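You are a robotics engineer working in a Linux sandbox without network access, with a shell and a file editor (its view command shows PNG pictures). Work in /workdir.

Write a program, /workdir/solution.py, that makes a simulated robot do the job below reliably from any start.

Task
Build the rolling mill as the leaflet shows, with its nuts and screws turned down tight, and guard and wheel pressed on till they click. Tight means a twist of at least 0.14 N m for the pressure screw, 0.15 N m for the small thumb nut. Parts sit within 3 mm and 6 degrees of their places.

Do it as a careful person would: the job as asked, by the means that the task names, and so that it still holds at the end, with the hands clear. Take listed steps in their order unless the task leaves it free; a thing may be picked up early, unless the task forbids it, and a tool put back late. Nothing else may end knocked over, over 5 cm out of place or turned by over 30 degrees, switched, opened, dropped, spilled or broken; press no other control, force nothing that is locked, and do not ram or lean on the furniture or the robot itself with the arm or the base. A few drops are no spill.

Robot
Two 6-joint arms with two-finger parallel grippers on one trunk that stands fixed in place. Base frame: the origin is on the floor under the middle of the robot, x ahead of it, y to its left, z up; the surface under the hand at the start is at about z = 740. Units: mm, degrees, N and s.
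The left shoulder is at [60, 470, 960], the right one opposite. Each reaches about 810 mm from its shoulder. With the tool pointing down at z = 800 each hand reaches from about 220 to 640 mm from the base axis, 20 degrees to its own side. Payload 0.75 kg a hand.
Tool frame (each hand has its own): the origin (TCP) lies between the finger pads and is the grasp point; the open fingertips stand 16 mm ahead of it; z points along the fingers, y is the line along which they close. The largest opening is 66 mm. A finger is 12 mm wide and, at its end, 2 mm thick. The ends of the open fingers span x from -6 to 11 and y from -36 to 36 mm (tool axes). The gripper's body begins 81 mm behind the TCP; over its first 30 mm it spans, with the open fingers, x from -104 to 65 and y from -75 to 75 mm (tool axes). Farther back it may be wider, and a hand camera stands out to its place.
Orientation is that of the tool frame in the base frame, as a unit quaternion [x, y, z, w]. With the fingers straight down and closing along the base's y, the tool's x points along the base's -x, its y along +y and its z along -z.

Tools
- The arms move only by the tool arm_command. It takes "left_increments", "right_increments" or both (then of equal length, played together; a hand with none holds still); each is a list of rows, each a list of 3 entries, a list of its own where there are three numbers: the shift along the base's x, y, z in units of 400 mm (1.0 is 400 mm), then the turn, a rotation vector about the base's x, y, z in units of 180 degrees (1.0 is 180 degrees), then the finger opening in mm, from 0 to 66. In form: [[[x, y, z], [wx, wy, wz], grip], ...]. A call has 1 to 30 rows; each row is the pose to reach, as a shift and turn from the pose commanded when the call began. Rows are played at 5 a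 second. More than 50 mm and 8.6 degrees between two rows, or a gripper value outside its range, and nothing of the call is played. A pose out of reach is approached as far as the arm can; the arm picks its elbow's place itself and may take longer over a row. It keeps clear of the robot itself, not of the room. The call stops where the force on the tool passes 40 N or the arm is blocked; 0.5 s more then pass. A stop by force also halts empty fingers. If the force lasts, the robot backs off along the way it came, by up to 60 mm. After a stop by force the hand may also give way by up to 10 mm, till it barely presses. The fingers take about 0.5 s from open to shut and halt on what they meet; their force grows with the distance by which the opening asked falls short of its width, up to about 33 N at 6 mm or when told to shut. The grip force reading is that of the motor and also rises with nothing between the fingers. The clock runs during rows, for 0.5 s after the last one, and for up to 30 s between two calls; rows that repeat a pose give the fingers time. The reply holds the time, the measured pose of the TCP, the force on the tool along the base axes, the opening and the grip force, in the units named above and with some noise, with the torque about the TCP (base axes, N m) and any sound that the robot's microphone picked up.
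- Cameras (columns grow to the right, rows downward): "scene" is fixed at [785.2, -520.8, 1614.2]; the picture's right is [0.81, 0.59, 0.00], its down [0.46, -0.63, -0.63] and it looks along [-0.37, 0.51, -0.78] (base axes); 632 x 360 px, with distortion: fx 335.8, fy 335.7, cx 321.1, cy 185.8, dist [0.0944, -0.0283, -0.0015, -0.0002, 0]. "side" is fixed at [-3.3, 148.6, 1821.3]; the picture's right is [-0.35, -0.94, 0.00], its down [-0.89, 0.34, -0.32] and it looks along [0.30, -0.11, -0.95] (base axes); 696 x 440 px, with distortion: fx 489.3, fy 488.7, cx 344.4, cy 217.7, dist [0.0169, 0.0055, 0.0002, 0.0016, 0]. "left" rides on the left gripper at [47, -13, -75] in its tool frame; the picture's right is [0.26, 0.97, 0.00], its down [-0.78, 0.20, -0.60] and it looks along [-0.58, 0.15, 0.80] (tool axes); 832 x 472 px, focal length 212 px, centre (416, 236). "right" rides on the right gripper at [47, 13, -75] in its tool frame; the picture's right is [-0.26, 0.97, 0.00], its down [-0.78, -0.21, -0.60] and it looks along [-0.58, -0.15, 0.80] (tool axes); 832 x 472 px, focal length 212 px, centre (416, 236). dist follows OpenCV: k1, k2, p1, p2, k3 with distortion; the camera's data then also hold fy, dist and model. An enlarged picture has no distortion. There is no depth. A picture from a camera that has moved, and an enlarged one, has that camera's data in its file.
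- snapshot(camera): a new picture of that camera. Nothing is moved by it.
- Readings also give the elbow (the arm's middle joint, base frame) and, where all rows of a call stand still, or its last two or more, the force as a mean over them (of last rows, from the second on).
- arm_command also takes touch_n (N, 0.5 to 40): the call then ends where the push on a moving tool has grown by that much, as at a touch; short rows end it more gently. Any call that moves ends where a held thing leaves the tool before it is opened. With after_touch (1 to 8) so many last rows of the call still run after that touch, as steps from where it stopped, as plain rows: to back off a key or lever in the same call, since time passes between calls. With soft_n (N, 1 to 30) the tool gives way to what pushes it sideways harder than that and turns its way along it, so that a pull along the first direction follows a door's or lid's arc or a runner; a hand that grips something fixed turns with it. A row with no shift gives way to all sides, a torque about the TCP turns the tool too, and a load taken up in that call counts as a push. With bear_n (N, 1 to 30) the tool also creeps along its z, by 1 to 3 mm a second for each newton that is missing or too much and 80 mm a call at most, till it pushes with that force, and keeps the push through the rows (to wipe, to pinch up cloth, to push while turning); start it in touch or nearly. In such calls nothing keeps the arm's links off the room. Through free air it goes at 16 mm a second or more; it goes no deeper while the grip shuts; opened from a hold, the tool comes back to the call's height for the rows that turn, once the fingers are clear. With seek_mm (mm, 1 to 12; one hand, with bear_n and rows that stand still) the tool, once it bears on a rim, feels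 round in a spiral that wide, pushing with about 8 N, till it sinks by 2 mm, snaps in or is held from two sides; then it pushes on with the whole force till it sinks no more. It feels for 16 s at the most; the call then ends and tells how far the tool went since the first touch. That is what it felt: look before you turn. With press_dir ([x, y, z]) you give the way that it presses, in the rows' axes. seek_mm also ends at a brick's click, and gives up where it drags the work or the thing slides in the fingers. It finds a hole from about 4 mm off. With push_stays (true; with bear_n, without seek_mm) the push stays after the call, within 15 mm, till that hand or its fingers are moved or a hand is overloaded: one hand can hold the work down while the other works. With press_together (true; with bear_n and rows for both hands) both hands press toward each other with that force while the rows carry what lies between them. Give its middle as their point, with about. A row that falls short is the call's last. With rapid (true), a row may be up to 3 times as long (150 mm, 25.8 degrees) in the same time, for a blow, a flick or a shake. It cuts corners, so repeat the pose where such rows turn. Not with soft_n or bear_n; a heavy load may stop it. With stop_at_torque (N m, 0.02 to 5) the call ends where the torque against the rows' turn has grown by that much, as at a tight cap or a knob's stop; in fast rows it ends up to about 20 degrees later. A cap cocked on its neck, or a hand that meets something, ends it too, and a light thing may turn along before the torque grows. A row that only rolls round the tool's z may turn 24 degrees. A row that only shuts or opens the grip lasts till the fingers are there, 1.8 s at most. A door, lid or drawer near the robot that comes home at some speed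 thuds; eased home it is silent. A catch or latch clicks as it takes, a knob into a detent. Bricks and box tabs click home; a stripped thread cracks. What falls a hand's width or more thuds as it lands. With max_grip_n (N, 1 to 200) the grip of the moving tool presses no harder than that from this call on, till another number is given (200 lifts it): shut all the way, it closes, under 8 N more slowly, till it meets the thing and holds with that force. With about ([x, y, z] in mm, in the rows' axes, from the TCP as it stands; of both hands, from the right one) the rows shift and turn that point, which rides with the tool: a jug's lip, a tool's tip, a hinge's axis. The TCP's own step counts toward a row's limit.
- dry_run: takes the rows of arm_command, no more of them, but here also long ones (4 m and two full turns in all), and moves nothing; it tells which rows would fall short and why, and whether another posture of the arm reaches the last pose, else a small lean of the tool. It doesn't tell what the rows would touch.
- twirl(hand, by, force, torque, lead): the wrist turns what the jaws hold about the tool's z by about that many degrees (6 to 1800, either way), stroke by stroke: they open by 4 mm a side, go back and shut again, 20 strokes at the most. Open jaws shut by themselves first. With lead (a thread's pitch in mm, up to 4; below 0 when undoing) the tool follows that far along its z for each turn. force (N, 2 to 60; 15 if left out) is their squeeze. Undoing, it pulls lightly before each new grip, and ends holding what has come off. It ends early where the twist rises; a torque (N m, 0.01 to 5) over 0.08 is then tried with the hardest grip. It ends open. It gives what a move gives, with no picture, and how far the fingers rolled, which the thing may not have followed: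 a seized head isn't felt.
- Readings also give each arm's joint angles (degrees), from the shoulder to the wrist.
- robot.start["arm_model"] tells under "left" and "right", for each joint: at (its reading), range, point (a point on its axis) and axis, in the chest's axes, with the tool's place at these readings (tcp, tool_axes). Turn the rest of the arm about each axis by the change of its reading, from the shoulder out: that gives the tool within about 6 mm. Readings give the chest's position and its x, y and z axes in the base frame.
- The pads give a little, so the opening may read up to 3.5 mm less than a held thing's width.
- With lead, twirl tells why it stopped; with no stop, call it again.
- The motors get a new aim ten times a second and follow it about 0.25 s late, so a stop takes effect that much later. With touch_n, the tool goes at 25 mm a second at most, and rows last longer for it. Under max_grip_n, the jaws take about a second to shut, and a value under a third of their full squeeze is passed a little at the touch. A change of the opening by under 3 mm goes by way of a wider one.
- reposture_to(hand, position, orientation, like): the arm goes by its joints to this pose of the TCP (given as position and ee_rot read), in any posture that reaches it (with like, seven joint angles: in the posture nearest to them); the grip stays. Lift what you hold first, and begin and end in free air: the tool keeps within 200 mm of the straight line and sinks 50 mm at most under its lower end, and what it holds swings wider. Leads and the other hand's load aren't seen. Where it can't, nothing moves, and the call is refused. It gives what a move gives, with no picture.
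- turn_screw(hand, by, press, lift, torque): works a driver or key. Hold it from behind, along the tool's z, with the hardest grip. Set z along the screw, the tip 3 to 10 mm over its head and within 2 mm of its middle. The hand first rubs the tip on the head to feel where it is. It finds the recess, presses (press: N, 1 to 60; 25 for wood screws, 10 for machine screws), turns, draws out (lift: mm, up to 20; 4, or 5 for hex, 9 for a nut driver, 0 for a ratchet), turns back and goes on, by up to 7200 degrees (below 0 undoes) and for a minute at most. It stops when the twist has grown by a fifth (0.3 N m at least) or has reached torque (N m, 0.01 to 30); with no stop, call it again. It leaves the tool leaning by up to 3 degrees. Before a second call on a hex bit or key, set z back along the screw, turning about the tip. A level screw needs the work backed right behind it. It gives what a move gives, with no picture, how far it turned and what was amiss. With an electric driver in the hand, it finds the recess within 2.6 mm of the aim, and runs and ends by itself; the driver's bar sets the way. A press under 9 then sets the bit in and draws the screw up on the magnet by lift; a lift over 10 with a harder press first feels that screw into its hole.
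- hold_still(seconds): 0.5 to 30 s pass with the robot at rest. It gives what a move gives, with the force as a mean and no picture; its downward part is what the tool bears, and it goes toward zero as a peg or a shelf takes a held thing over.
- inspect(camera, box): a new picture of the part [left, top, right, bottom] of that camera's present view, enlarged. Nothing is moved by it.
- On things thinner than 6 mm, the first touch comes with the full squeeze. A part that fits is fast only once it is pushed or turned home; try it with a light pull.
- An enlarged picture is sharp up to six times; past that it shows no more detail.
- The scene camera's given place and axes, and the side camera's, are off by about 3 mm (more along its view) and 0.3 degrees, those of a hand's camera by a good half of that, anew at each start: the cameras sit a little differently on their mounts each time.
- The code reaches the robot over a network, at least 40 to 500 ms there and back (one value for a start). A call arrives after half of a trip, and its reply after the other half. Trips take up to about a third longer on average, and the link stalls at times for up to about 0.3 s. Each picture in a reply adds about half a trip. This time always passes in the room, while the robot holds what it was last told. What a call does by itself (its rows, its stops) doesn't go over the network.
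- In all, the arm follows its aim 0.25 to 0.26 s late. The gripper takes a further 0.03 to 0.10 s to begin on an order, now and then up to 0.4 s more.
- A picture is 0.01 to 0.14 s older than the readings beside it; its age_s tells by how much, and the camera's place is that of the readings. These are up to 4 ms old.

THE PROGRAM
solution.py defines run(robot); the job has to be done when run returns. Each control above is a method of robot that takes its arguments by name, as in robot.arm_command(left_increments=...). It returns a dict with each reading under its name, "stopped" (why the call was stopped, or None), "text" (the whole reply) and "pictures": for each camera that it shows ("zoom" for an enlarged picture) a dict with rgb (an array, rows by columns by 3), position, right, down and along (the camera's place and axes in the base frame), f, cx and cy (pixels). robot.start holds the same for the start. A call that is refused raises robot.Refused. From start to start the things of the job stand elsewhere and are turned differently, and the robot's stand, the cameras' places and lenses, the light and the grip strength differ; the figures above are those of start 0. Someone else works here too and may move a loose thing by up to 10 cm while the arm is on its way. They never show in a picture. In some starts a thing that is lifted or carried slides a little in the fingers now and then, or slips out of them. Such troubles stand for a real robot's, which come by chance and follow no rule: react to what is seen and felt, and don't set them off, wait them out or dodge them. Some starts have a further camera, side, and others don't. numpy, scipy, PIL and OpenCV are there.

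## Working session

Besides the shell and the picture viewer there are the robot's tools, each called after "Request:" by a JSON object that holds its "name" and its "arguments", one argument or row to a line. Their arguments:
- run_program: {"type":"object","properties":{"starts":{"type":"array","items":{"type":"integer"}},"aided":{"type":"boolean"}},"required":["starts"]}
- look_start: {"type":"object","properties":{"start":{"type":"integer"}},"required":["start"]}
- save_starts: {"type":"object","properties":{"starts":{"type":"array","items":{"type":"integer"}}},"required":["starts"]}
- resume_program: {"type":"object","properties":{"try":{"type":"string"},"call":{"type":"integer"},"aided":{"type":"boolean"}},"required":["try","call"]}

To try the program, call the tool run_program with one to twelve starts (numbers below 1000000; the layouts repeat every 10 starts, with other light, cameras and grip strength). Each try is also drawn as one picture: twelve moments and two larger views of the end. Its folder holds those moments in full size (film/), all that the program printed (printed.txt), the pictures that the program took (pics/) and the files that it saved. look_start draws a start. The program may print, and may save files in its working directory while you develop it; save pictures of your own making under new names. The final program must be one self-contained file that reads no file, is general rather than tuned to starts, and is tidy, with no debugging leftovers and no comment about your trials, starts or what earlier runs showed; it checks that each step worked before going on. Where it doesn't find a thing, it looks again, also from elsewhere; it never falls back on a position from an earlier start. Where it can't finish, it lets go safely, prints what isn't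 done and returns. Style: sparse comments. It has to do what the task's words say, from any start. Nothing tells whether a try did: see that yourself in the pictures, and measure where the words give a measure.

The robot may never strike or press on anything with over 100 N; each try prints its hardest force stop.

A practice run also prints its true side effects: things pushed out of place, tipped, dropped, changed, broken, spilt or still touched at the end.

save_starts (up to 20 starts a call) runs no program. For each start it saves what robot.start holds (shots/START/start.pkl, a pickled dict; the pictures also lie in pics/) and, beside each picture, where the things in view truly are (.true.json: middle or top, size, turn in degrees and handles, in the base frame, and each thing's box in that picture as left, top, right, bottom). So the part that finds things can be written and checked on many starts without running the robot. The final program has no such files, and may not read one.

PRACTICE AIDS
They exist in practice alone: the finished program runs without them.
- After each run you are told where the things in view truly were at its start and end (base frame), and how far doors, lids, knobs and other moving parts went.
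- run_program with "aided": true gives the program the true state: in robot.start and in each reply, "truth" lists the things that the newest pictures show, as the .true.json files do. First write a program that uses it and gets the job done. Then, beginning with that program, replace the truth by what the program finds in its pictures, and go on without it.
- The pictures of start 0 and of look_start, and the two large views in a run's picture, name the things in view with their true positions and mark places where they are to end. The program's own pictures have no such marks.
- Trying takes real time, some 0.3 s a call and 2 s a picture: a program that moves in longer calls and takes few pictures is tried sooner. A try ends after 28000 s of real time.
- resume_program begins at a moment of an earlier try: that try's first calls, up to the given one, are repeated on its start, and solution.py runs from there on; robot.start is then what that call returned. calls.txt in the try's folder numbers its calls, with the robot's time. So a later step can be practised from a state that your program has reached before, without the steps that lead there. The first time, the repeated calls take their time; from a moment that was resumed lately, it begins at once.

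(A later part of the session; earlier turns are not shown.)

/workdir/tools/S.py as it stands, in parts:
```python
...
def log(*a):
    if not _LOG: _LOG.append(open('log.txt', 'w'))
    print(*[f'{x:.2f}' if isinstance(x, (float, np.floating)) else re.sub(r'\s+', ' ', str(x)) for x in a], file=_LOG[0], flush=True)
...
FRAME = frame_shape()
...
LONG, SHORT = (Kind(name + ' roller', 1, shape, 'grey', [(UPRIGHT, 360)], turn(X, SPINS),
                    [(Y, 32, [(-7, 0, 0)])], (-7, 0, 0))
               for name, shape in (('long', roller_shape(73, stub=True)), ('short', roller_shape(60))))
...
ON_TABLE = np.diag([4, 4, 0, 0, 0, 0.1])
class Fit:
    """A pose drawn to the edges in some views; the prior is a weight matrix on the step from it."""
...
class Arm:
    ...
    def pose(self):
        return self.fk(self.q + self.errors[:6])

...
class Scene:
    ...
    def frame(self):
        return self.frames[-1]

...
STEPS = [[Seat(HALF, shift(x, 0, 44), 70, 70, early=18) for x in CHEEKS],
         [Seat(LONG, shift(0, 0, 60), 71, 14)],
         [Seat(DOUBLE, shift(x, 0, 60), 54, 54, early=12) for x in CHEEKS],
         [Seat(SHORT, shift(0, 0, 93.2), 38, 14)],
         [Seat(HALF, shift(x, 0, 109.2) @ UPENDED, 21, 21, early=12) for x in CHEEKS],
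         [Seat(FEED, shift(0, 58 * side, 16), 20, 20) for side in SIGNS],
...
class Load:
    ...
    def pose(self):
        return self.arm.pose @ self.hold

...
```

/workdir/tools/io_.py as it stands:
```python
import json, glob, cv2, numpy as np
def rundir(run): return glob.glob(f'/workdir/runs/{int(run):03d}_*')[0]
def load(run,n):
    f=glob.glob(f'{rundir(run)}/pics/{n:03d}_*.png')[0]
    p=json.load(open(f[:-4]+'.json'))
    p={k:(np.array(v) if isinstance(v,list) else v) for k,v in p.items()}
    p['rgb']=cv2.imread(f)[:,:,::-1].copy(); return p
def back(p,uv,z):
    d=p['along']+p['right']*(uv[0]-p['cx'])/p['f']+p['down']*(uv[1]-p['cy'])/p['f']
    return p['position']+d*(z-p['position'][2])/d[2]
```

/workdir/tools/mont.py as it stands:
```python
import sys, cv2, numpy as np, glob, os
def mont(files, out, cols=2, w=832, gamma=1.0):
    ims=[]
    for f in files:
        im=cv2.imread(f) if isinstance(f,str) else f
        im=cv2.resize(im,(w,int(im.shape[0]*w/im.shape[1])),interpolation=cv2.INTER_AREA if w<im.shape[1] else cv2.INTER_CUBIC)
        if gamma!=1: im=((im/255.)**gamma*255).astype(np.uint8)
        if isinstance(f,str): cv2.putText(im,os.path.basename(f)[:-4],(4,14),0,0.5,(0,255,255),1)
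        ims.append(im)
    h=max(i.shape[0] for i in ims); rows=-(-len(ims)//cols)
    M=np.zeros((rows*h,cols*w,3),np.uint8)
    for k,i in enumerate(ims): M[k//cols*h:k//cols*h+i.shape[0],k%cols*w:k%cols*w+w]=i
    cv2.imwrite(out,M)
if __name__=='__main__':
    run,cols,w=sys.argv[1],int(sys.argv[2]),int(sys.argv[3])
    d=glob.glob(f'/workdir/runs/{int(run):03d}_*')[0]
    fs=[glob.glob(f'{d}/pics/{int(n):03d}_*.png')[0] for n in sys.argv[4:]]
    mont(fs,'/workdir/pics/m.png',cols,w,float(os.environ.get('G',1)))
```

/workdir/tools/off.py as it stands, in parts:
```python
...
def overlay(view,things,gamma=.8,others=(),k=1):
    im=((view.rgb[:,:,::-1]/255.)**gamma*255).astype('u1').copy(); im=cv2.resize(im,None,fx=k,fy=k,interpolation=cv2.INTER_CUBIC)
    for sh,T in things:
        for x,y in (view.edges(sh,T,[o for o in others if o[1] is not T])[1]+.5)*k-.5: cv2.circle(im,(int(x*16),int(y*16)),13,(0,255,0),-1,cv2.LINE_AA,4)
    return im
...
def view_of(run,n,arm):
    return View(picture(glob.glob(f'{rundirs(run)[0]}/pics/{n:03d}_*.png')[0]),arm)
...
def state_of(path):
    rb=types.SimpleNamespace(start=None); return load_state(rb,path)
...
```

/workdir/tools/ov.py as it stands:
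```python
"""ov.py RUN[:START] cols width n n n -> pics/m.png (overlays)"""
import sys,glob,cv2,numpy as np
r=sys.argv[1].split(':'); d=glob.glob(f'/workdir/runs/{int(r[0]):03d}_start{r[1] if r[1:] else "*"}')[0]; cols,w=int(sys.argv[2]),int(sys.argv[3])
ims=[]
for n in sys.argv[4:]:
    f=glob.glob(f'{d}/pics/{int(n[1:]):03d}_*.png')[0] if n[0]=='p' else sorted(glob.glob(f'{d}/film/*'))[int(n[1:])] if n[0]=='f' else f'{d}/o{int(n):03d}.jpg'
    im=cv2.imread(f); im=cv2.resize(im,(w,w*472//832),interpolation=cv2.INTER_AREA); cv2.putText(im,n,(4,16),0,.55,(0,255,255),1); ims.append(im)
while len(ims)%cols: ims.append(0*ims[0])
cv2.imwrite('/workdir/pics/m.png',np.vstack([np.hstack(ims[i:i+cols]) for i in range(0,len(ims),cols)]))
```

```bash
cd /workdir; W=200 tools/L 25 | sed 's/array//g' | grep -v '^  frame\|^  gap' | cut -c1-180
```

```text
route half bearing 3.21 left seat 282.00
 examine half bearing 0.78 [0.89 0.76 0. 1. ] [-0.69 0.1 -0.12 1.49 1.78 -6.1 ]
 examine double bearing 0.73 [0.86 0.99 0. 0.73] [-0.11 -0.03 0.02 2.46 2.59 -5.86]
pick left half bearing [406.71 421.52 746.73] cost 1.17 1.36 1.25 tilt 39.99 open 37.00 25
 creep [-0.03 -0.38 -0.79 1.36 0.91 3.52] [-1.7 1.3 5.7]
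 creep [ 0.4 -0.2 -0.72 -0.4 0.99 1.62] [-1.6 0.3 4.1]
 creep [ 0.41 -0.03 -0.76 -0.73 0.52 0.72] [2.8 1.6 5.9]
 creep [ 0.52 0.1 -0.7 -1.36 0.57 0.52] [2.2 1.8 4. ]
 gap 24.60 [2.1 2.7 7.5]
 held half bearing 0.88 0.69 [-0.45 0.03 -0.55 -0.97 0.62 -0.34] 24.60
 frame 0.74 0.57 [-0.11 0.19 -0.52 -0.7 1.35 0.17]
 creep [ 0.25 0. -0.2 0.02 0.81 1.32] [ 0.2 -0.5 3.3]
 creep [ 0.14 0.15 -0.19 -0.09 0.24 0.4 ] [ 3.1 -2.3 3.1]
 creep [ 0.04 0.19 -0.18 -0.58 0.06 0.92] [-0.9 0.8 3.5]
 creep [-0.18 -0.1 -0.23 0.03 -0.33 -0.02] [ 3.1 -1.2 3.9]
 engage half bearing before [-0.18 -0.1 -0.23 0.26 -0.19 71.98] in 7.91 of 9 [-0.09 -0.1 -0.32 -1.42 -1.24 62.05] [ 0.7 -1.1 4.9]
 in half bearing early 0.00 [-0.06 -0.19 -0.1 -1.69 -1.35 -0.15] [-3.8 3.3 6.3]
 frame 0.75 0.52 [-0.05 0.19 -0.61 -0.7 1.46 0.54]
seated half bearing 0.91 0.41 [-0.17 0.41 0.12 -0.5 1.22 -1.7 ]
route half bearing 4.00 right seat 282.00
 examine half bearing 0.86 [0.87 0.97 0. 1. ] [-0.11 -0.7 0.01 0.11 0.4 -0.39]
pick right half bearing [ 498.04 -533.61 745.96] cost 0.00 1.24 2.77 tilt 0.52 open 37.00 25
 creep [ 0.38 -0.4 -0.21 0.48 1.28 3.82] [ 3.4 -0.8 5.1]
 creep [ 0.39 -0.4 -0.2 -0.13 1.45 2.73] [2.4 0. 4.5]
 creep [-0.17 0.18 -0.19 -1.82 -0.48 0.54] [-2.8 -0.2 4.1]
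 gap 24.60 [-7.7 1.6 4.7]
 held half bearing 0.87 0.66 [ 0.48 -0.43 0.05 -0.61 0.21 -0.81] 24.60
 frame 0.79 0.43 [ 0.19 0.45 -0.39 -1.69 1.49 0.41]
 creep [ 0.4 -0.07 -0.02 0.15 0.45 2.65] [2.6 3.6 5.2]
 creep [ 0.12 0.15 0.07 -1.1 0.06 0.62] [-1.4 -0.4 2.6]
 creep [ 0.32 -0.29 -0.08 -0.24 0.15 1.79] [1.4 3.5 4.6]
 creep [ 0.02 0.16 0.01 0.2 -0.25 0.79] [-0.9 -0.3 2.8]
 engage half bearing before [ 0.02 0.16 0.01 0.77 -0.5 72.79] in 7.36 of 9 [ 0.14 0.05 -0.09 1.19 -0.1 62.62] [2.8 4.9 4.3]
 in half bearing early 3.00 [ 0.15 0.07 -0.15 0.41 0.03 4.54] [1.9 3.6 3.6]
 frame 0.79 0.57 [ 0.12 0.2 -0.36 -1.68 1.67 0.79]
seated half bearing 0.87 0.62 [ 2.06 -0.15 0.06 -0.15 -0.05 -1.34]
SAVED step0 clock 365.00 call 250
route long roller 3.12 left seat 330.50
 examine long roller 0.56 [0.63 0.78 0. 0.9 ] [ 2.05 0.89 -0.99 -2.32 -0.94 7.07]
pick left long roller [459.83 258.64 774. ] cost 0.34 0.75 2.00 tilt 20.78 open 44.00 32
 creep [-0.06 -0.69 0.06 1.08 0.33 1.59] [ 3.8 -2.2 4.8]
 creep [ 0.17 -0.27 -0.02 0.85 0.25 1.53] [2.7 0.3 4.3]
 creep [ 0.14 -0.27 -0.29 -0.3 -0.46 0.65] [ 3.6 -0.7 3.9]
 creep [-0.08 -0.21 -0.2 -0.23 -0.92 1.01] [ 2.9 -0.7 3.9]
 creep [-0.05 -0.22 -0.14 0.13 -0.22 -0.58] [-2.8 1.6 3.7]
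 gap 31.20 [-1.4 0.9 4.3]
 held long roller 0.60 0.76 [ 0. 2.61 0.46 0.62 0.12 -1.73] 31.20
 frame 0.76 0.38 [-0.08 0.13 -0.5 -1.48 1.03 0.37]
 creep [ 0.34 0.17 -0.11 -0.74 0.68 -2.8 ] [ 1.8 -2.7 1. ]
 creep [ 0.36 0.16 -0.07 -0.7 0.23 -2.58] [-2.5 2.8 -1.4]
 creep [ 0.13 0.21 -0.02 -0.87 0.03 -1.76] [ 1.8 -3.2 0.5]
 creep [-0.06 -0.06 0.03 -0.37 -0.73 -0.59] [ 1.5 -3.5 -0.3]
 creep [ 0.1 0.1 0.06 0.22 0.14 -0.84] [ 0.5 -3.9 0.3]
 creep [ 0.05 -0. 0.11 0.28 0.09 -0.43] [ 2.1 -4. -0.1]
 creep [ 0.14 0.07 -0.02 -0.19 0.16 0.01] [-3.9 6.2 -2.3]
 creep [ 0.01 -0.12 0.03 0.3 0.11 0.79] [ 0.7 -3.6 -0.3]
 creep [ 0.08 0.12 0.05 0.99 -0.14 1.55] [ 0.1 -2.6 1.3]
 creep [0.02 0.18 0.11 0.23 0.89 0.18] [ 0.4 -1.8 0.3]
 creep [-0.28 0.13 0.16 0.22 -0. 0.48] [ 1.2 -2.4 -0.5]
 creep [-0.1 0.14 0.19 -0.15 0.09 1.11] [ 1.1 -2.9 0.6]
 creep [-0.31 0. -0.07 -0.01 0.43 0.1 ] [ 0.3 -1.1 0.2]
 creep [-0.22 0.08 -0.05 -0.08 -0.4 0.34] [-0.4 -0.6 -0.4]
 creep [-0.1 -0.01 -0.01 -0.32 -0.01 -0.25] [ 1.9 -1.6 -0.6]
 engage long roller before [-0.1 -0.01 -0.01 -0.28 0.01 15.75] in 9.35 of 9 [-0.09 -0.03 0.05 0.31 -0.33 4.64] [ 0. -3.1 0.5]
 in long roller early 0.00 [-0.25 -0.05 0.08 0.26 -0.74 0.73] [ 0.5 -1.4 6. ]
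 frame 0.74 0.59 [-0.08 0.1 -0.48 -1.44 0.9 0.68]
seated long roller 0.57 0.82 [ 1.36 -4.03 0.66 1.74 0. 7.7 ]
SAVED step1 clock 421.10 call 289
route double bearing 1.43 left seat 421.10
 examine double bearing 0.86 [0.87 0.97 0. 1. ] [-0.34 -0.35 -0.12 1.51 -0.53 -3.2 ]
pick left double bearing [563.38 78.21 756.04] cost 0.18 1.01 0.22 tilt 20.29 open 37.00 25.00
 creep [-0.17 0.12 0.26 -0.88 0.02 2.13] [-12.8 12.4 3.8]
 creep [-0.21 -0.14 -0.18 -1.03 0.11 1.11] [-14.4 12.3 3.6]
 creep [-0.22 -0.15 -0.18 -0.07 -0.03 0.66] [-14.7 12.4 3.9]
 creep [-0.32 -0.15 -0.3 -0.3 -0.2 1.53] [-13.3 10.6 4.6]
 gap 24.90 [-16.9 14.7 3.7]
 held double bearing 0.87 0.66 [-0.04 4.35 -0.2 1.74 0.28 0.73] 24.90
 frame 0.77 0.40 [-0.08 0.13 -0.5 -1.12 0.83 0.13]
 creep [-0.32 -0.13 -0.18 0.05 0.51 0.36] [ 0.8 -3.4 3.5]
 creep [-0.14 -0.14 -0.28 0.59 -0.4 1.21] [ 1. -0.7 3.7]
 creep [-0.34 0.19 0.26 -1.14 -0.39 0.11] [ 0.5 -2.1 4. ]
 creep [-0.11 -0.18 0.07 0.88 -0.02 0.85] [ 1.3 -1.8 4.3]
 engage double bearing before [-0.11 -0.18 0.07 1.01 0.06 56.85] in 8.77 of 9 [-0.05 -0.33 0.03 0.03 -0.14 45.34] [ 0.4 -2.2 2.8]
 in double bearing early 0.00 [ 0.03 -0.24 0.06 0.15 -0.21 0.05] [-0.3 -1. 7.5]
 frame 0.79 0.46 [-0.11 0.09 -0.48 -0.83 0.97 0.28]
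seated double bearing 0.86 0.64 [-0.09 -0.54 0.04 -0.29 -0.09 0.03]
route double bearing 13.19 left [483.62 405.7 761. ] 457.40
 examine double bearing 0.83 [0.83 0.99 0. 1. ] [-0.04 0.55 -0.06 -1.13 -0.29 0.35]
pick left double bearing [474.55 407.06 752.14] cost 0.02 1.74 1.62 tilt 40.54 open 45.20 33.20
 creep [-0.36 -0.28 0.16 0.37 -0.98 2.01] [23.4 -6.4 -7. ]
 creep [-0.55 -0.47 0.04 0.52 -1.14 0.56] [22.7 -6.2 -7.7]
 creep [-0.39 -0.51 0.15 2.25 -0.3 2.42] [20.4 -6.4 -5.8]
 creep [-0.25 -0.17 -0.02 0.41 -0.5 0.03] [20.9 -5.8 -6.8]
 creep [-0.11 -0.05 0.22 0.62 0.19 1.13] [19.6 -5.1 -7.6]
 gap 32.80 [ 5.7 -1.9 0. ]
 held double bearing 0.62 0.69 [-0.34 -0.71 0.51 -0.84 0.03 -0.37] 32.80
 creep [-0.17 0.05 -0.47 0.05 0.63 3.25] [-8.1 -0.2 5.5]
 creep [ 0.37 -0.38 -0.54 0.51 0.05 2.28] [-6.5 -0.9 4.9]
set down double bearing [ 0.26 -0.54 -0.38 1.11 -0.44 1.15] [-8.2 -0.5 9.2]
 examine double bearing 0.83 [0.87 0.92 0. 1. ] [ 0.03 0.5 0.15 0.56 0.07 -1.76]
route double bearing 2.43 left seat 493.10
 examine double bearing 0.76 [0.93 0.67 0. 1. ] [-0.27 -0.08 0.41 -0.54 -0.32 0.32]
pick left double bearing [499.18 413.21 760.88] cost 0.43 1.20 0.72 tilt 39.89 open 37.00 25.00
 creep [ 0.22 -0.23 0.11 0.69 0.52 1.59] [29.6 0.5 -6.3]
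 creep [ 0.14 -0.52 0.02 0.35 0.6 1.65] [27.2 0.3 -7.1]
 creep [ 0.12 -0.52 -0.03 1.55 0.17 0.63] [25.4 0.5 -7.8]
 creep [ 0.11 -0.26 0.14 1.04 0.79 1.14] [24.5 1.1 -6.1]
 gap 24.90 [18.9 1.1 0.1]
 held double bearing 0.88 0.74 [-0.37 0.08 -0.14 -0.5 0.44 0.72] 24.90
 frame 0.76 0.33 [-0.08 0.15 -0.43 -1.91 0.83 0.23]
 creep [ 0.02 0.03 -0.13 -0.32 0.23 -1.2 ] [-0.4 3.2 2.6]
 creep [-0.2 -0.02 -0.16 0.23 -0.86 0.75] [-0.6 2.1 2. ]
 creep [ 0.05 -0.03 -0.08 0.02 0.05 0.02] [ 0.6 -3.2 2.8]
 creep [-0.04 -0.06 0.2 0.12 0.07 0.77] [-0.1 -2.4 3.3]
 engage double bearing before [-0.04 -0.06 0.2 0.26 0.15 56.77] in 1.95 of 9 [ 0.09 -0.43 0.02 0.7 -0.21 52.23] [-2.3 1.1 8.2]
 held double bearing 0.85 0.74 [-0.06 0.07 -0.01 0.08 0.01 -0.09] 24.90
 frame 0.78 0.31 [-0.11 0.21 -0.36 -1.63 1. 0.02]
 creep [-0.03 -0.31 -0.35 -0.23 0.01 1.11] [ 0.7 -2.7 2.5]
 creep [ 0.09 -0.3 -0.29 -0.16 -0.19 1.34] [-1.4 -0.2 2.2]
 creep [ 0.35 -0.14 -0.29 -0.02 0.28 0.83] [-0.8 1.2 2.6]
 engage double bearing before [ 0.35 -0.14 -0.29 0.19 0.38 56.83] in 8.25 of 9 [ 0.13 0.18 -0.09 -0.52 -0.48 45.68] [-0.5 -3.7 3.3]
 in double bearing early 0.00 [ 0.15 -0.22 -0.36 -0.04 -0.37 0.26] [-1.6 -1.3 4.1]
 frame 0.77 0.34 [-0.1 0.13 -0.41 -1.92 0.94 0.42]
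seated double bearing 0.89 0.44 [ 2.23 -0.18 -0.14 -0.44 5.18 4.37]
SAVED step2 clock 540.80 call 371
route short roller 1.09 left seat 540.80
 examine short roller 0.55 [0.6 0.82 0. 1. ] [ 1.83 1.43 -0.76 -1.75 -0.93 8.03]
pick left short roller [522.46 272.74 775.01] cost 0.34 0.75 0.00 tilt 7.55 open 44.00 32
 creep [ 0.34 -0.24 -0.05 0.05 0.22 2.05] [ 3.8 -1.7 4.6]
 creep [ 0.03 -0.1 0.02 -0.41 -1.04 1.77] [ 2.9 -2.4 4.5]
 creep [ 0.04 0.05 0.07 -0.82 -0.43 0.55] [ 2.3 -2.8 5.7]
 creep [-0.13 -0.12 -0.37 -0.05 -0.51 0.32] [ 2.8 -2.2 4.3]
 creep [ 0.29 -0.19 -0.36 0.44 0.7 0.04] [ 3.6 -1.5 4.5]
 gap 31.50 [-2.3 1.9 5.8]
 held short roller 0.61 0.90 [ 0.03 1.79 -0.02 0.33 -0.15 -0.16] 31.50
 frame 0.76 0.35 [-0.07 -0.04 -0.52 -1.83 1.12 0.48]
 creep [ 0.38 0.38 -0.34 -1.22 0.69 -5.34] [ 0.8 -1.4 -2.3]
 creep [ 0.08 0.11 -0.22 -0.7 -0.2 -5.14] [ 3.5 -6.1 -1.6]
 creep [ 0.07 0.04 -0.13 -0.06 -1.23 -1.39] [ 2.1 -4.3 -0.9]
 creep [ 0.47 0.08 -0.03 0.34 0.31 -1.49] [ 2.6 -5. -0.1]
 creep [ 0.2 0.22 0.1 -0.53 0.4 -2.52] [ 2.6 -6.5 -1.7]
 creep [ 0.12 0.21 0.23 -0.07 0.75 -4.06] [ 3.5 -7.6 -2.3]
 creep [ 0.11 0.14 0.3 0.68 -0.09 0.09] [ 3.3 -4.5 -0.5]
 creep [ 0. 0.28 -0.06 -0.43 0.54 -0.52] [ 2.8 -5.3 -1.3]
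 engage short roller before [ 0. 0.28 -0.06 -0.44 0.56 15.48] in 4.13 of 9 [-0.77 -0.12 0.01 0.45 -0.65 9.77] [ 1.1 -2.6 0.8]
 held short roller 0.65 0.90 [-0.03 0.64 -0.09 0.13 -0. 0.03] 31.50
 frame 0.75 0.34 [-0.05 0.08 -0.5 -1.56 0.97 0.64]
 creep [ 0.04 0.26 -0.01 -0.57 1.25 -0.64] [ 5.3 -10.9 -3.3]
 creep [-0.46 -0.08 0.06 0.47 -0.46 1.16] [ 2. -5.4 0.1]
 creep [-0.56 -0.3 0.11 0.65 -0.8 3.8 ] [ 1.3 -3.6 -0.2]
 engage short roller before [-0.56 -0.3 0.11 0.67 -0.79 19.8 ] in 5.13 of 9 [-0.54 -0.32 0.17 0.84 -0.64 8.8 ] [-0.8 2. -0.2]
 in short roller early 0.00 [-0.54 -0.33 0.21 0.88 -0.91 2.89] [ 0.1 -0.7 3.1]
 frame 0.76 0.55 [-0.11 0.05 -0.48 -1.44 0.83 0.5 ]
seated short roller 0.62 0.95 [ 0.95 0.36 0.02 -0.13 -0.16 3.09]
SAVED step3 clock 594.10 call 411
route half bearing 2.92 left seat 594.10
 examine half bearing 0.82 [0.82 1. 0. 1. ] [ 0.51 -0.26 -0.02 -1.56 -0. 1.54]
pick left half bearing [391.64 329.75 755.62] cost 0.00 1.37 1.54 tilt 0.66 open 37.00 25
 creep [-0.38 -0.16 0.14 -0.54 0.28 2.12] [ 1.7 -1.1 6.3]
 creep [-0.35 -0.17 0.17 -0.34 -0.23 2.01] [1.8 0.6 6.4]
 creep [-0.19 -0.18 0.09 -0.55 0. 0.39] [-0.4 -0.1 4.6]
 gap 24.20 [-7.9 4.2 4.8]
STOP left 611.90 stopped in row 8 (left hand): the held thing left the tool; the commanded pose is now the measured one [12.9 -6.8 -0.2]
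Traceback (most recent call last): | File "solution.py", line 143, in guarded | try: fn() | ~~^^ | File "solution.py", line 1928, in go | for seat in step: f.insert(f.fetch(seat),s
```

```bash
cd /workdir; cat > tools/L <<'EOF'
#!/bin/bash
# L RUN [start] : filtered log ; G= extra lines to drop, W= width
d=$(ls -d /workdir/runs/$(printf %03d $1)_start${2:-*} | head -1); grep -v "^ *rec\|^ *\[o\|^note\|^ *creep\|^ *frame\|^ *gap${G:+\\|$G}" $d/log.txt | sed 's/array//g' | cut -c1-${W:-170}
EOF
grep -n -B1 -A0 "seated\|held long\|held short" runs/025_start25/log.txt | grep -o '\[o[0-9]*\]\|seated [a-z]*\|held [a-z]*' | tr '\n' ' '; ls runs/025_start25 | tail -5
```

```text
[o008] seated half [o015] seated half held long [o022] seated long [o029] seated double [o042] seated double held short held short [o052] seated short solution.py
step0.pkl
step1.pkl
step2.pkl
step3.pkl
```

```bash
cd /workdir; python3 tools/ov.py 25 2 832 16 17 22 42 52 53
```

```text
(no output)
```

View /workdir/pics/m.png

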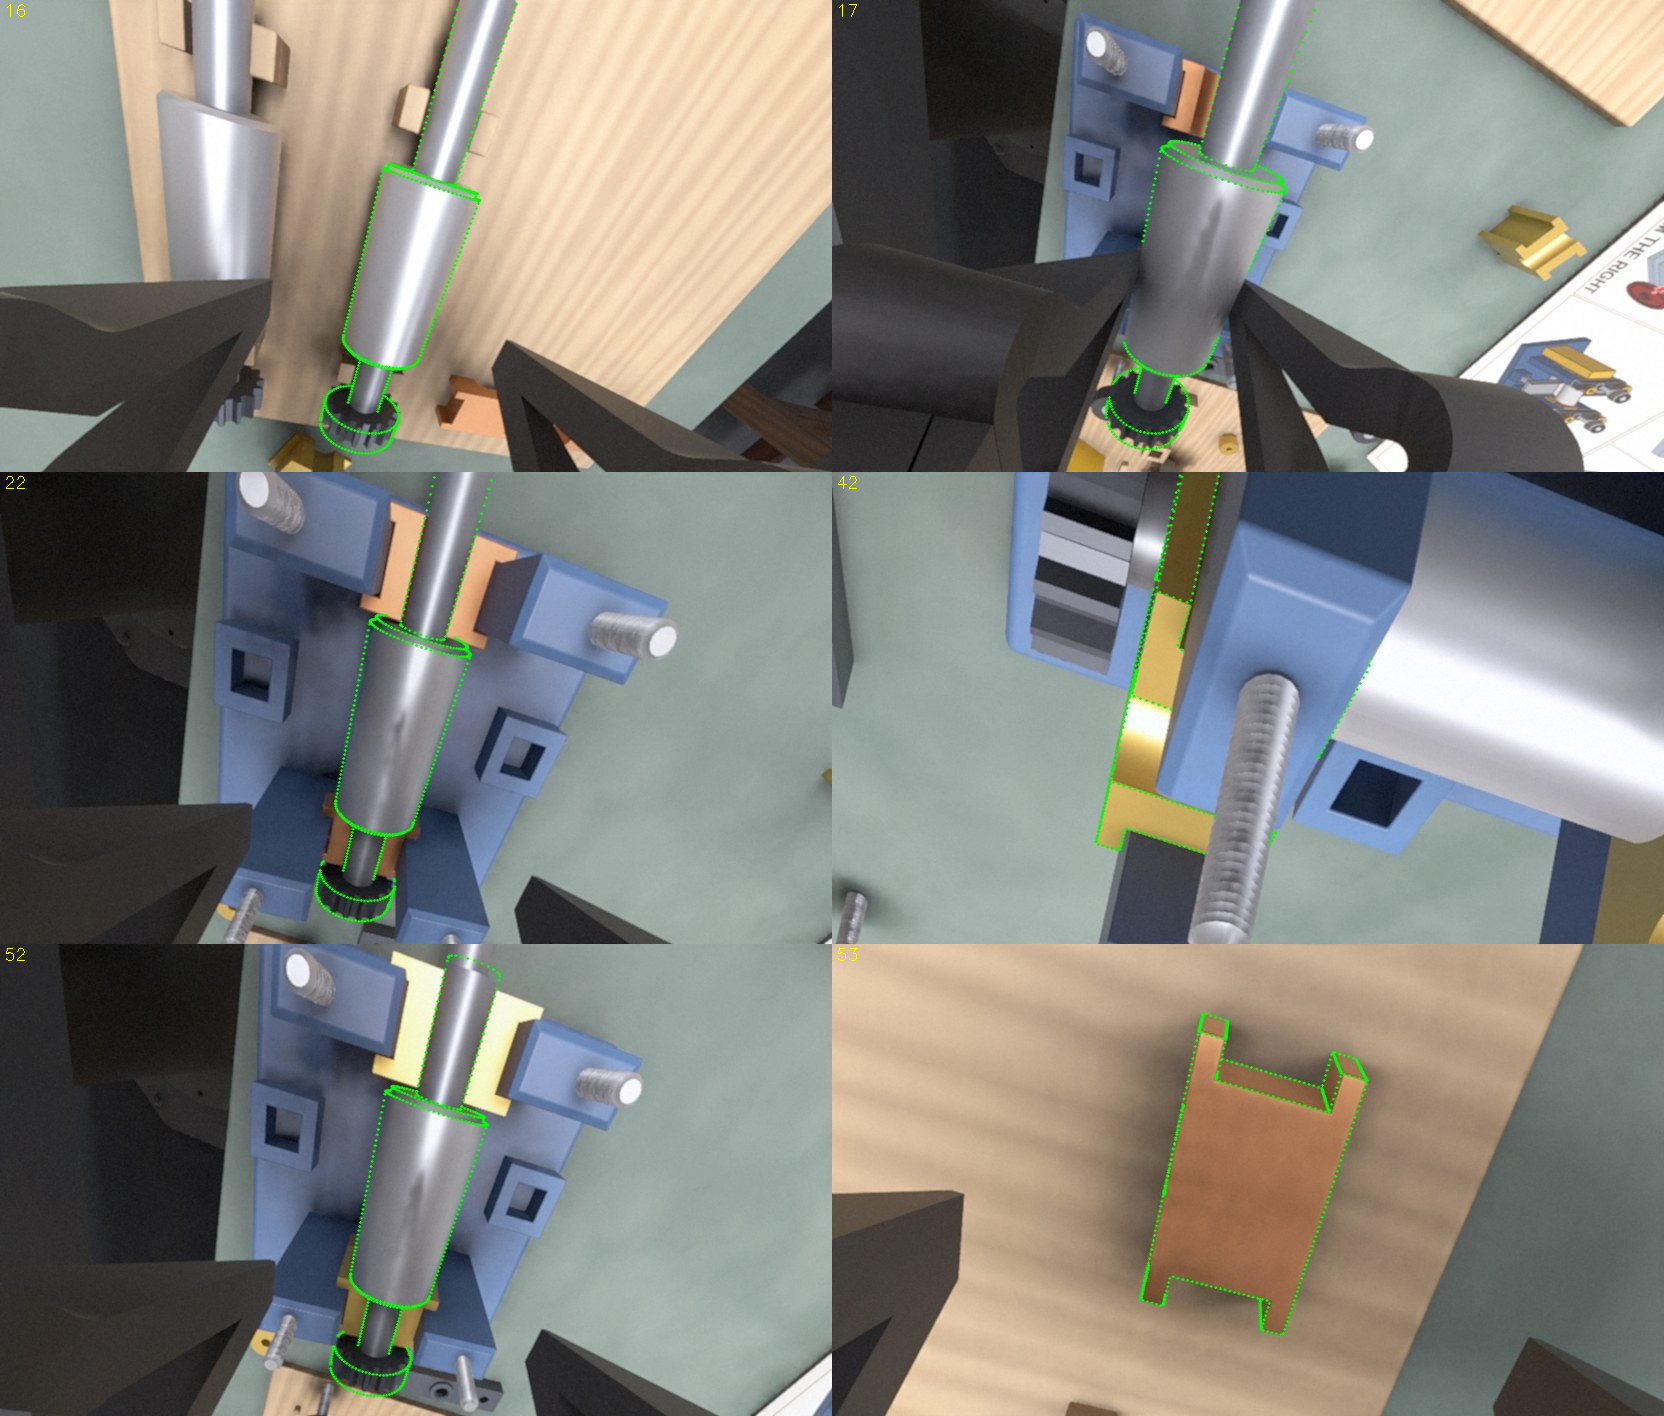

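```bash
cd /workdir; ls runs/025_start25/pics | grep png | tr '\n' ' ' | cut -c1-900; sed -n 1,60p tools/pfit.py | head -70; cat tools/fit_b.py | head -30
```

```text
230_left.png 232_zoom.png 233_zoom.png 244_zoom.png 245_left.png 246_zoom.png 257_left.png 258_zoom.png 259_zoom.png 264_zoom.png 274_zoom.png 275_right.png 276_zoom.png 287_right.png 288_zoom.png 289_zoom.png 292_zoom.png 304_zoom.png 305_left.png 306_zoom.png 328_left.png 329_zoom.png 330_zoom.png 333_zoom.png 342_zoom.png 343_left.png 344_zoom.png 355_left.png 356_zoom.png 357_zoom.png 360_zoom.png 372_zoom.png 380_zoom.png 383_zoom.png 394_zoom.png 395_left.png 396_zoom.png 403_zoom.png 404_left.png 405_zoom.png 415_left.png 416_zoom.png 417_zoom.png 420_zoom.png 432_zoom.png 433_left.png 434_zoom.png 445_zoom.png 446_left.png 447_zoom.png 457_left.png 458_zoom.png 459_zoom.png 462_zoom.png 
"""offline parametric model fit"""
import numpy as np, cv2
from scipy.spatial.transform import Rotation as Rot
from io_ import *
class Sh:
    def __init__(s): s.sol=[]; s.seg=[]; s.crease=[]; s.rods=[]
    def hull(s,A,B,edges=True):
        A,B=np.array(A,float),np.array(B,float); c=(A.mean(0)+B.mean(0))/2; n=len(A); pl=[]
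        for tri in [A[[0,1,2]],B[[0,1,2]]]+[np.array([A[i],A[(i+1)%n],B[i]]) for i in range(n)]:
            v=np.cross(tri[1]-tri[0],tri[2]-tri[0]); v/=np.linalg.norm(v)+1e-12
            if v@(c-tri[0])>0: v=-v
            pl.append(np.r_[v,v@tri[0]])
        s.sol.append(np.array(pl))
        if edges:
            for i in range(n):
                for a,b in ((A[i],A[(i+1)%n]),(B[i],B[(i+1)%n]),(A[i],B[i])): s.seg.append((a,b)); s.crease.append(True)
    def box(s,x0,x1,y0,y1,z0,z1,ix=0,iy=0,edges=True):
        x0,x1=sorted((x0,x1)); y0,y1=sorted((y0,y1))
        s.hull([(x0,y0,z0),(x1,y0,z0),(x1,y1,z0),(x0,y1,z0)],[(x0+ix,y0+iy,z1),(x1-ix,y0+iy,z1),(x1-ix,y1-iy,z1),(x0+ix,y1-iy,z1)],edges)
    def circ(s,c,ax,r,n=32,a0=0,a1=360):
        t=np.radians(np.linspace(a0,a1,n+1)); e=np.eye(3)
        return np.array(c,float)+r*(np.cos(t)[:,None]*e[(ax+1)%3]+np.sin(t)[:,None]*e[(ax+2)%3])
    def line(s,P):
        for a,b in zip(P[:-1],P[1:]): s.seg.append((np.array(a,float),np.array(b,float))); s.crease.append(False)
    def ring(s,c,ax,r,**k): s.line(s.circ(c,ax,r,**k))
    def rod(s,c,ax,h0,h1,r,rings=(1,1),r1=None):
        e=np.eye(3)[ax]; a,b=np.array(c)+e*h0,np.array(c)+e*h1; r1=r if r1 is None else r1
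        s.hull(s.circ(a,ax,r,16)[:-1],s.circ(b,ax,r1,16)[:-1],False)
        if r1==r: s.rods.append((a,b,r))
        if rings[0]: s.ring(a,ax,r)
        if rings[1]: s.ring(b,ax,r1)
    def inside(s,P):
        return np.any([(P@p[:,:3].T-p[:,3]).max(-1)<0 for p in s.sol],0)
    def hidden(s,P,C,eps=.08):
        h=np.zeros(len(P),bool)
        for p in s.sol:
            a=p[:,:3]@C-p[:,3]+eps; b=P@p[:,:3].T-p[:,3]+eps
            with np.errstate(all='ignore'): t=a/(a-b)
            tin=np.where((a>0)&(b<=0),t,0).max(1); tout=np.where((a<=0)&(b>0),t,1).min(1)
            h|=~((a>0)&(b>0)).any(1)&(tin<tout)
        return h
    def segs(s,C):
        S=list(s.seg)
        for a,b,r in s.rods:
            ax=(b-a)/np.linalg.norm(b-a); v=C-a; v=v-ax*(v@ax); d=np.linalg.norm(v); v/=d; k=min(r/d,1)
            for sg in(1,-1):
                o=r*(k*v+sg*np.sqrt(1-k*k)*np.cross(ax,v)); S.append((a+o,b+o))
        return np.array(S)
    def sample(s,C,step):
        S=s.segs(C); L=np.linalg.norm(S[:,1]-S[:,0],axis=1); n=np.maximum(1,np.round(L/step)).astype(int)
        i=np.repeat(np.arange(len(S)),n); t=np.concatenate([(np.arange(k)+.5)/k for k in n])
        D=(S[i,1]-S[i,0]); P=S[i,0]+D*t[:,None]; D/=np.linalg.norm(D,axis=1)[:,None]+1e-9
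        cr=np.r_[s.crease,np.zeros(len(S)-len(s.crease),bool)].astype(bool)[i]
        u=np.cross(D,[.31,.53,.79]); u/=np.linalg.norm(u,axis=1)[:,None]+1e-9; v=np.cross(D,u); a=np.arange(24)*np.pi/12
        cnt=s.inside(P[:,None]+.2*(np.cos(a)[None,:,None]*u[:,None]+np.sin(a)[None,:,None]*v[:,None])).sum(1)
        ok=~(cr&((cnt==12)|(cnt==24)))&~s.hidden(P,C)
        return i[ok],t[ok],D[ok]
def px(p,Q): return np.stack([p['cx']-.5+p['f']*Q[:,0]/Q[:,2],p['cy']-.5+p['f']*Q[:,1]/Q[:,2]],1)
def peaks(img,u,n,L,K=4):
    s=np.arange(-L-1,L+2); t=np.c_[-n[:,1],n[:,0]]; prof=0
import off, numpy as np
from pfit import *; from mont import mont
sc,c=off.arms_of(off.rundirs(8)[0])
def cal(n,arm=1):
    p=load(5,n); v=off.View(p,sc.arms[arm]); p['position']=v.pose[:3,3]; p['right'],p['down'],p['along']=v.pose[:3,:3].T; return p
def guard(d,w,h,t,tb,tr):
    s=Sh(); s.box(-d,-d+tb,-w+t,w-t,0,h-tr); s.box(-d,0,-w,w,h-tr,h)
    for a in(1,-1): s.box(-d,0,a*(w-t),a*w,0,h-tr)
    return s
def wheel(r,rw,ch,ri,web,hr,h0,h1,b0,b1):
    s=Sh(); o=(0,0,0); s.rod(o,0,-rw+ch,rw-ch,r); s.rod(o,0,-web,web,r-ch,(0,0)); s.rod(o,0,-h0,h1,hr)
    for a in(1,-1): s.ring((a*rw,0,0),0,r-ch); s.ring((a*rw,0,0),0,ri); s.ring((a*web,0,0),0,hr)
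    s.ring((-h0,0,0),0,b0); s.ring((h1,0,0),0,b1)
    return s
def run(make,par,fixed,ns,R,T,name,rng=50,rots=(-4,0,4)):
    V=[cal(n) for n in ns]
    poses=[shift_search(make(**par),p,relpose(p,R,T),rng,1,rots) for p in V]
    print(name,end=' '); fit(make,par,[],V,poses,[(24,6,0),(16,4,0),(10,3,0)],.7)
    par=fit(make,par,[k for k in par if k not in fixed],V,poses,[(24,6,1),(16,4,1),(12,3,1),(8,2,1),(6,1.2,1),(4,.8,1),(4,.7,1)],.5,3)
    for n,p,po in zip(ns,V,poses):
        M=np.array([p['right'],p['down'],p['along']]); print('  ',n,(p['position']+M.T@po[1]).round(1),Rot.from_matrix(M.T@po[0]).as_euler('xyz',degrees=True).round(1))
    return [draw(make(**par),p,po,1.2,gamma=.6) for p,po in zip(V,poses)]
if __name__=='__main__':
    ims=run(guard,dict(d=20,w=25,h=101,t=2,tb=2,tr=2),['h'],[106,109,113],Rz(184),[586,51,740],'guard')
    ims+=run(wheel,dict(r=45,rw=5,ch=1,ri=37,web=3,hr=10,h0=6,h1=10,b0=5.5,b1=5.2),['r'],[187,191,196],Rz(-90),[578,-320,795],'wheel',120)
    mont(ims,'../pics/m.png',3,560)
```

```bash
cd /workdir/tools; cat > t12.py <<'EOF'
from off import *
f=state_of('/workdir/runs/025_start25/step3.pkl'); sc=f.scene; arm=sc.arms[0]; arm.gap=66
ims=[]
for a,b,kind,seat in((328,330,LONG,STEPS[1][0]),(457,459,SHORT,STEPS[3][0])):
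    v=view_of(25,a,arm); z=view_of(25,b,arm)
    fit=Fit(FRAME,sc.frame,[v],6,[(kind.shape,sc.frame@seat.pose)],ON_TABLE); fit=Fit(FRAME,fit.pose,[v,z],1.5,[(kind.shape,sc.frame@seat.pose)],ON_TABLE); print(fit.score)
    th=[(kind.shape,fit.pose@seat.pose),(FRAME,fit.pose)]
    im=overlay(z,th,others=th,k=2); ims.append(im[:,450:1250])
cv2.imwrite('../pics/m.png',np.hstack(ims))
EOF
python3 t12.py
```

```text
0.7232244450401931
0.7047196193970864
```

View /workdir/pics/m.png

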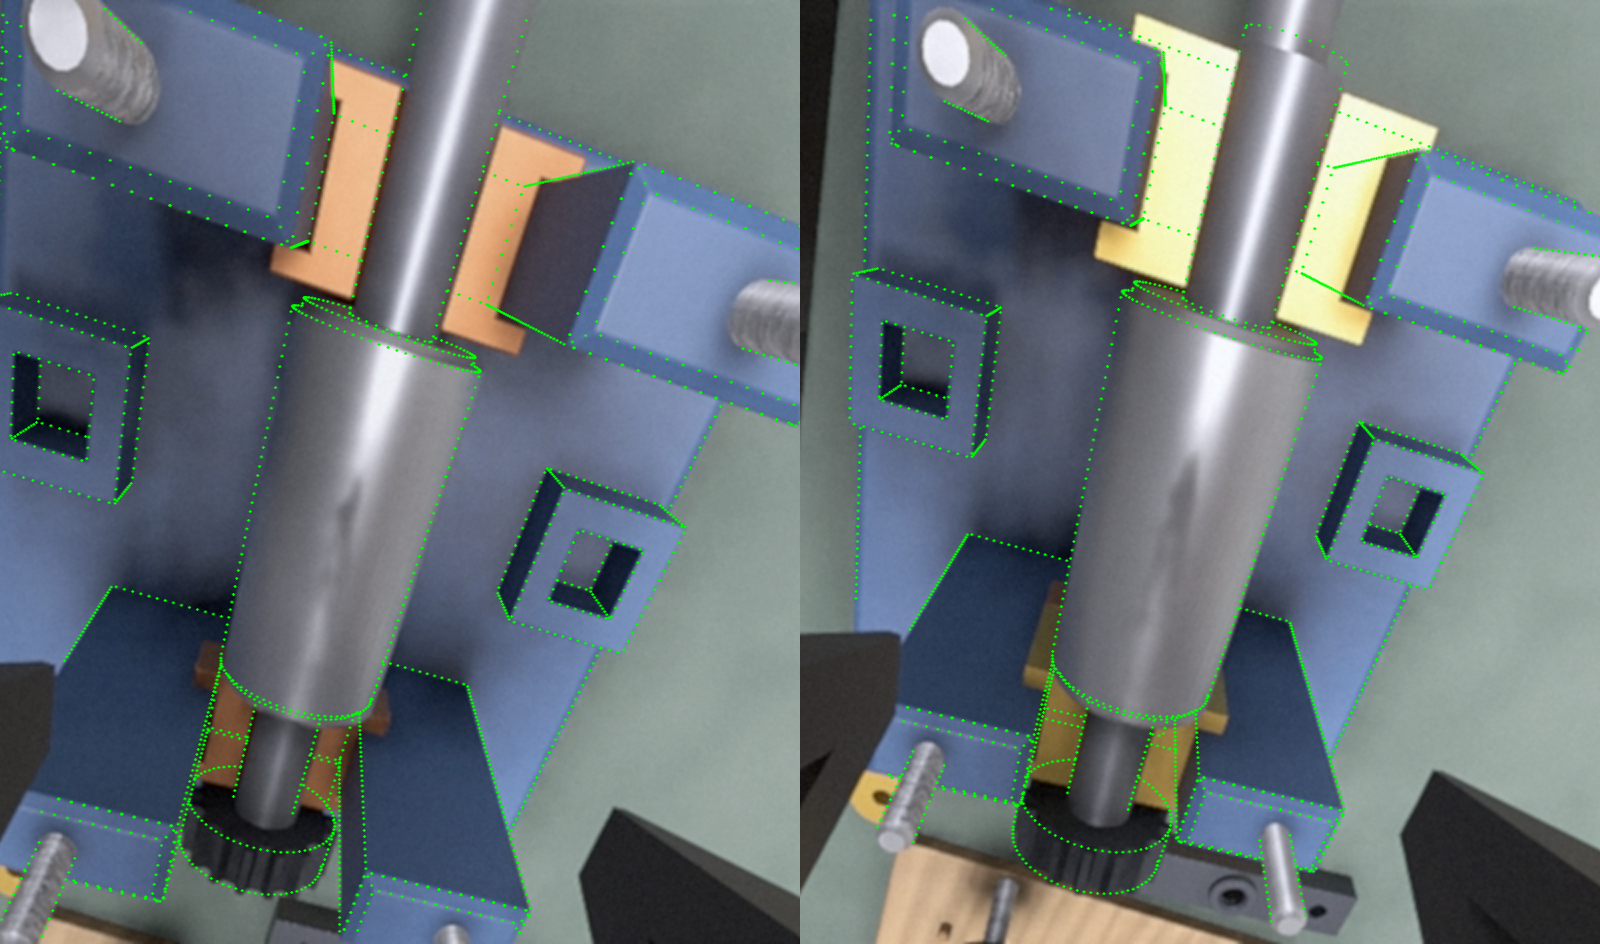

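```bash
cd /workdir; sed -n '/^def part_sized/,/^def roller_kind/p' src/25_finding.py | head -14; cat build.py; python3 - <<'EOF'
import pickle
s=pickle.load(open('/workdir/shots/0/start.pkl','rb')); print(s.keys()); print(s['text'][-600:])
EOF
```

```text
def part_sized(view, blob, masks):
    if not 90 < blob_area(view, blob) < 14000 or not grown(blob, -1).any():
        return False
    return (masks['table'] | masks['wood'])[grown(blob, 4) > grown(blob, 1)].mean() > 0.25


def recognise(view, mask, blob, kinds, others):
    """The part that accounts best for a blob: lying flat or, failing that, leaning on something."""
    kinds = [kind for kind in kinds if blob_area(view, blob) > 0.25 * kind.shape.radius ** 2]
    found = []
    for leaning in (False, True):
        for kind in kinds:
            for fit in search(kind.shape, view, mask, blob, kind.attitudes(leaning), others, 3, TABLE + 5):
                share = view.silhouette((kind.shape, fit.pose))[blob].mean()
"""build.py [main.py] -> solution.py with dev logging; build.py final -> tidy file"""
import sys,glob,re
final=sys.argv[1:]==['final']; fs=sorted(glob.glob('/workdir/src/[0-9]*.py'))
if not final: fs=fs[:1]+['/workdir/src/dev.py']+fs[1:]+sys.argv[1:]
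t=''.join(open(f).read() for f in fs)
if final: t=''.join(l for l in t.splitlines(True) if not l.rstrip().endswith('# DEV'))
t=re.sub(r'\n{4,}','\n\n\n',t).rstrip()+'\n'
compile(t,'s','exec'); open('/workdir/solution.py','w').write(t); open('/workdir/tools/S.py','w').write(t); print(len(t.splitlines()),'lines')
dict_keys(['stopped', 'text', 'clock', 'left_position', 'left_ee_rot', 'left_ft_force', 'left_torque', 'left_finger_gap', 'left_gripper_force', 'left_joint angles', 'left_elbow', 'right_position', 'right_ee_rot', 'right_ft_force', 'right_torque', 'right_finger_gap', 'right_gripper_force', 'right_joint angles', 'right_elbow', 'chest position', 'chest axes', 'pictures', 'arm_model'])
]
left_ft_force: [0.2, 0.0, 0.2]
left_torque: [-0.01, 0.02, -0.04]
left_finger_gap: 65.9
left_gripper_force: 0.1
left_joint angles: [51.5, 15.3, 0.0, 81.4, -0.1, 84.0, 51.4]
left_elbow: [144.8, 363.0, 1233.9]
right_position: [314.7, -163.1, 1084.6]
right_ee_rot: [0.0, 1.0, -0.004, -0.003]
right_ft_force: [-0.3, -0.3, 0.7]
right_torque: [0.02, 0.01, 0.03]
right_finger_gap: 65.9
right_gripper_force: 0.2
right_joint angles: [50.4, 8.5, 0.0, 74.6, -0.1, 97.6, 50.3]
right_elbow: [126.2, -391.1, 1248.0]
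chest position: [0.1, 0.1, 960.1]
chest axes: [[1.0, 0.0, 0.0], [0.0, 1.0, 0.0], [0.0, 0.0, 1.0]]
```

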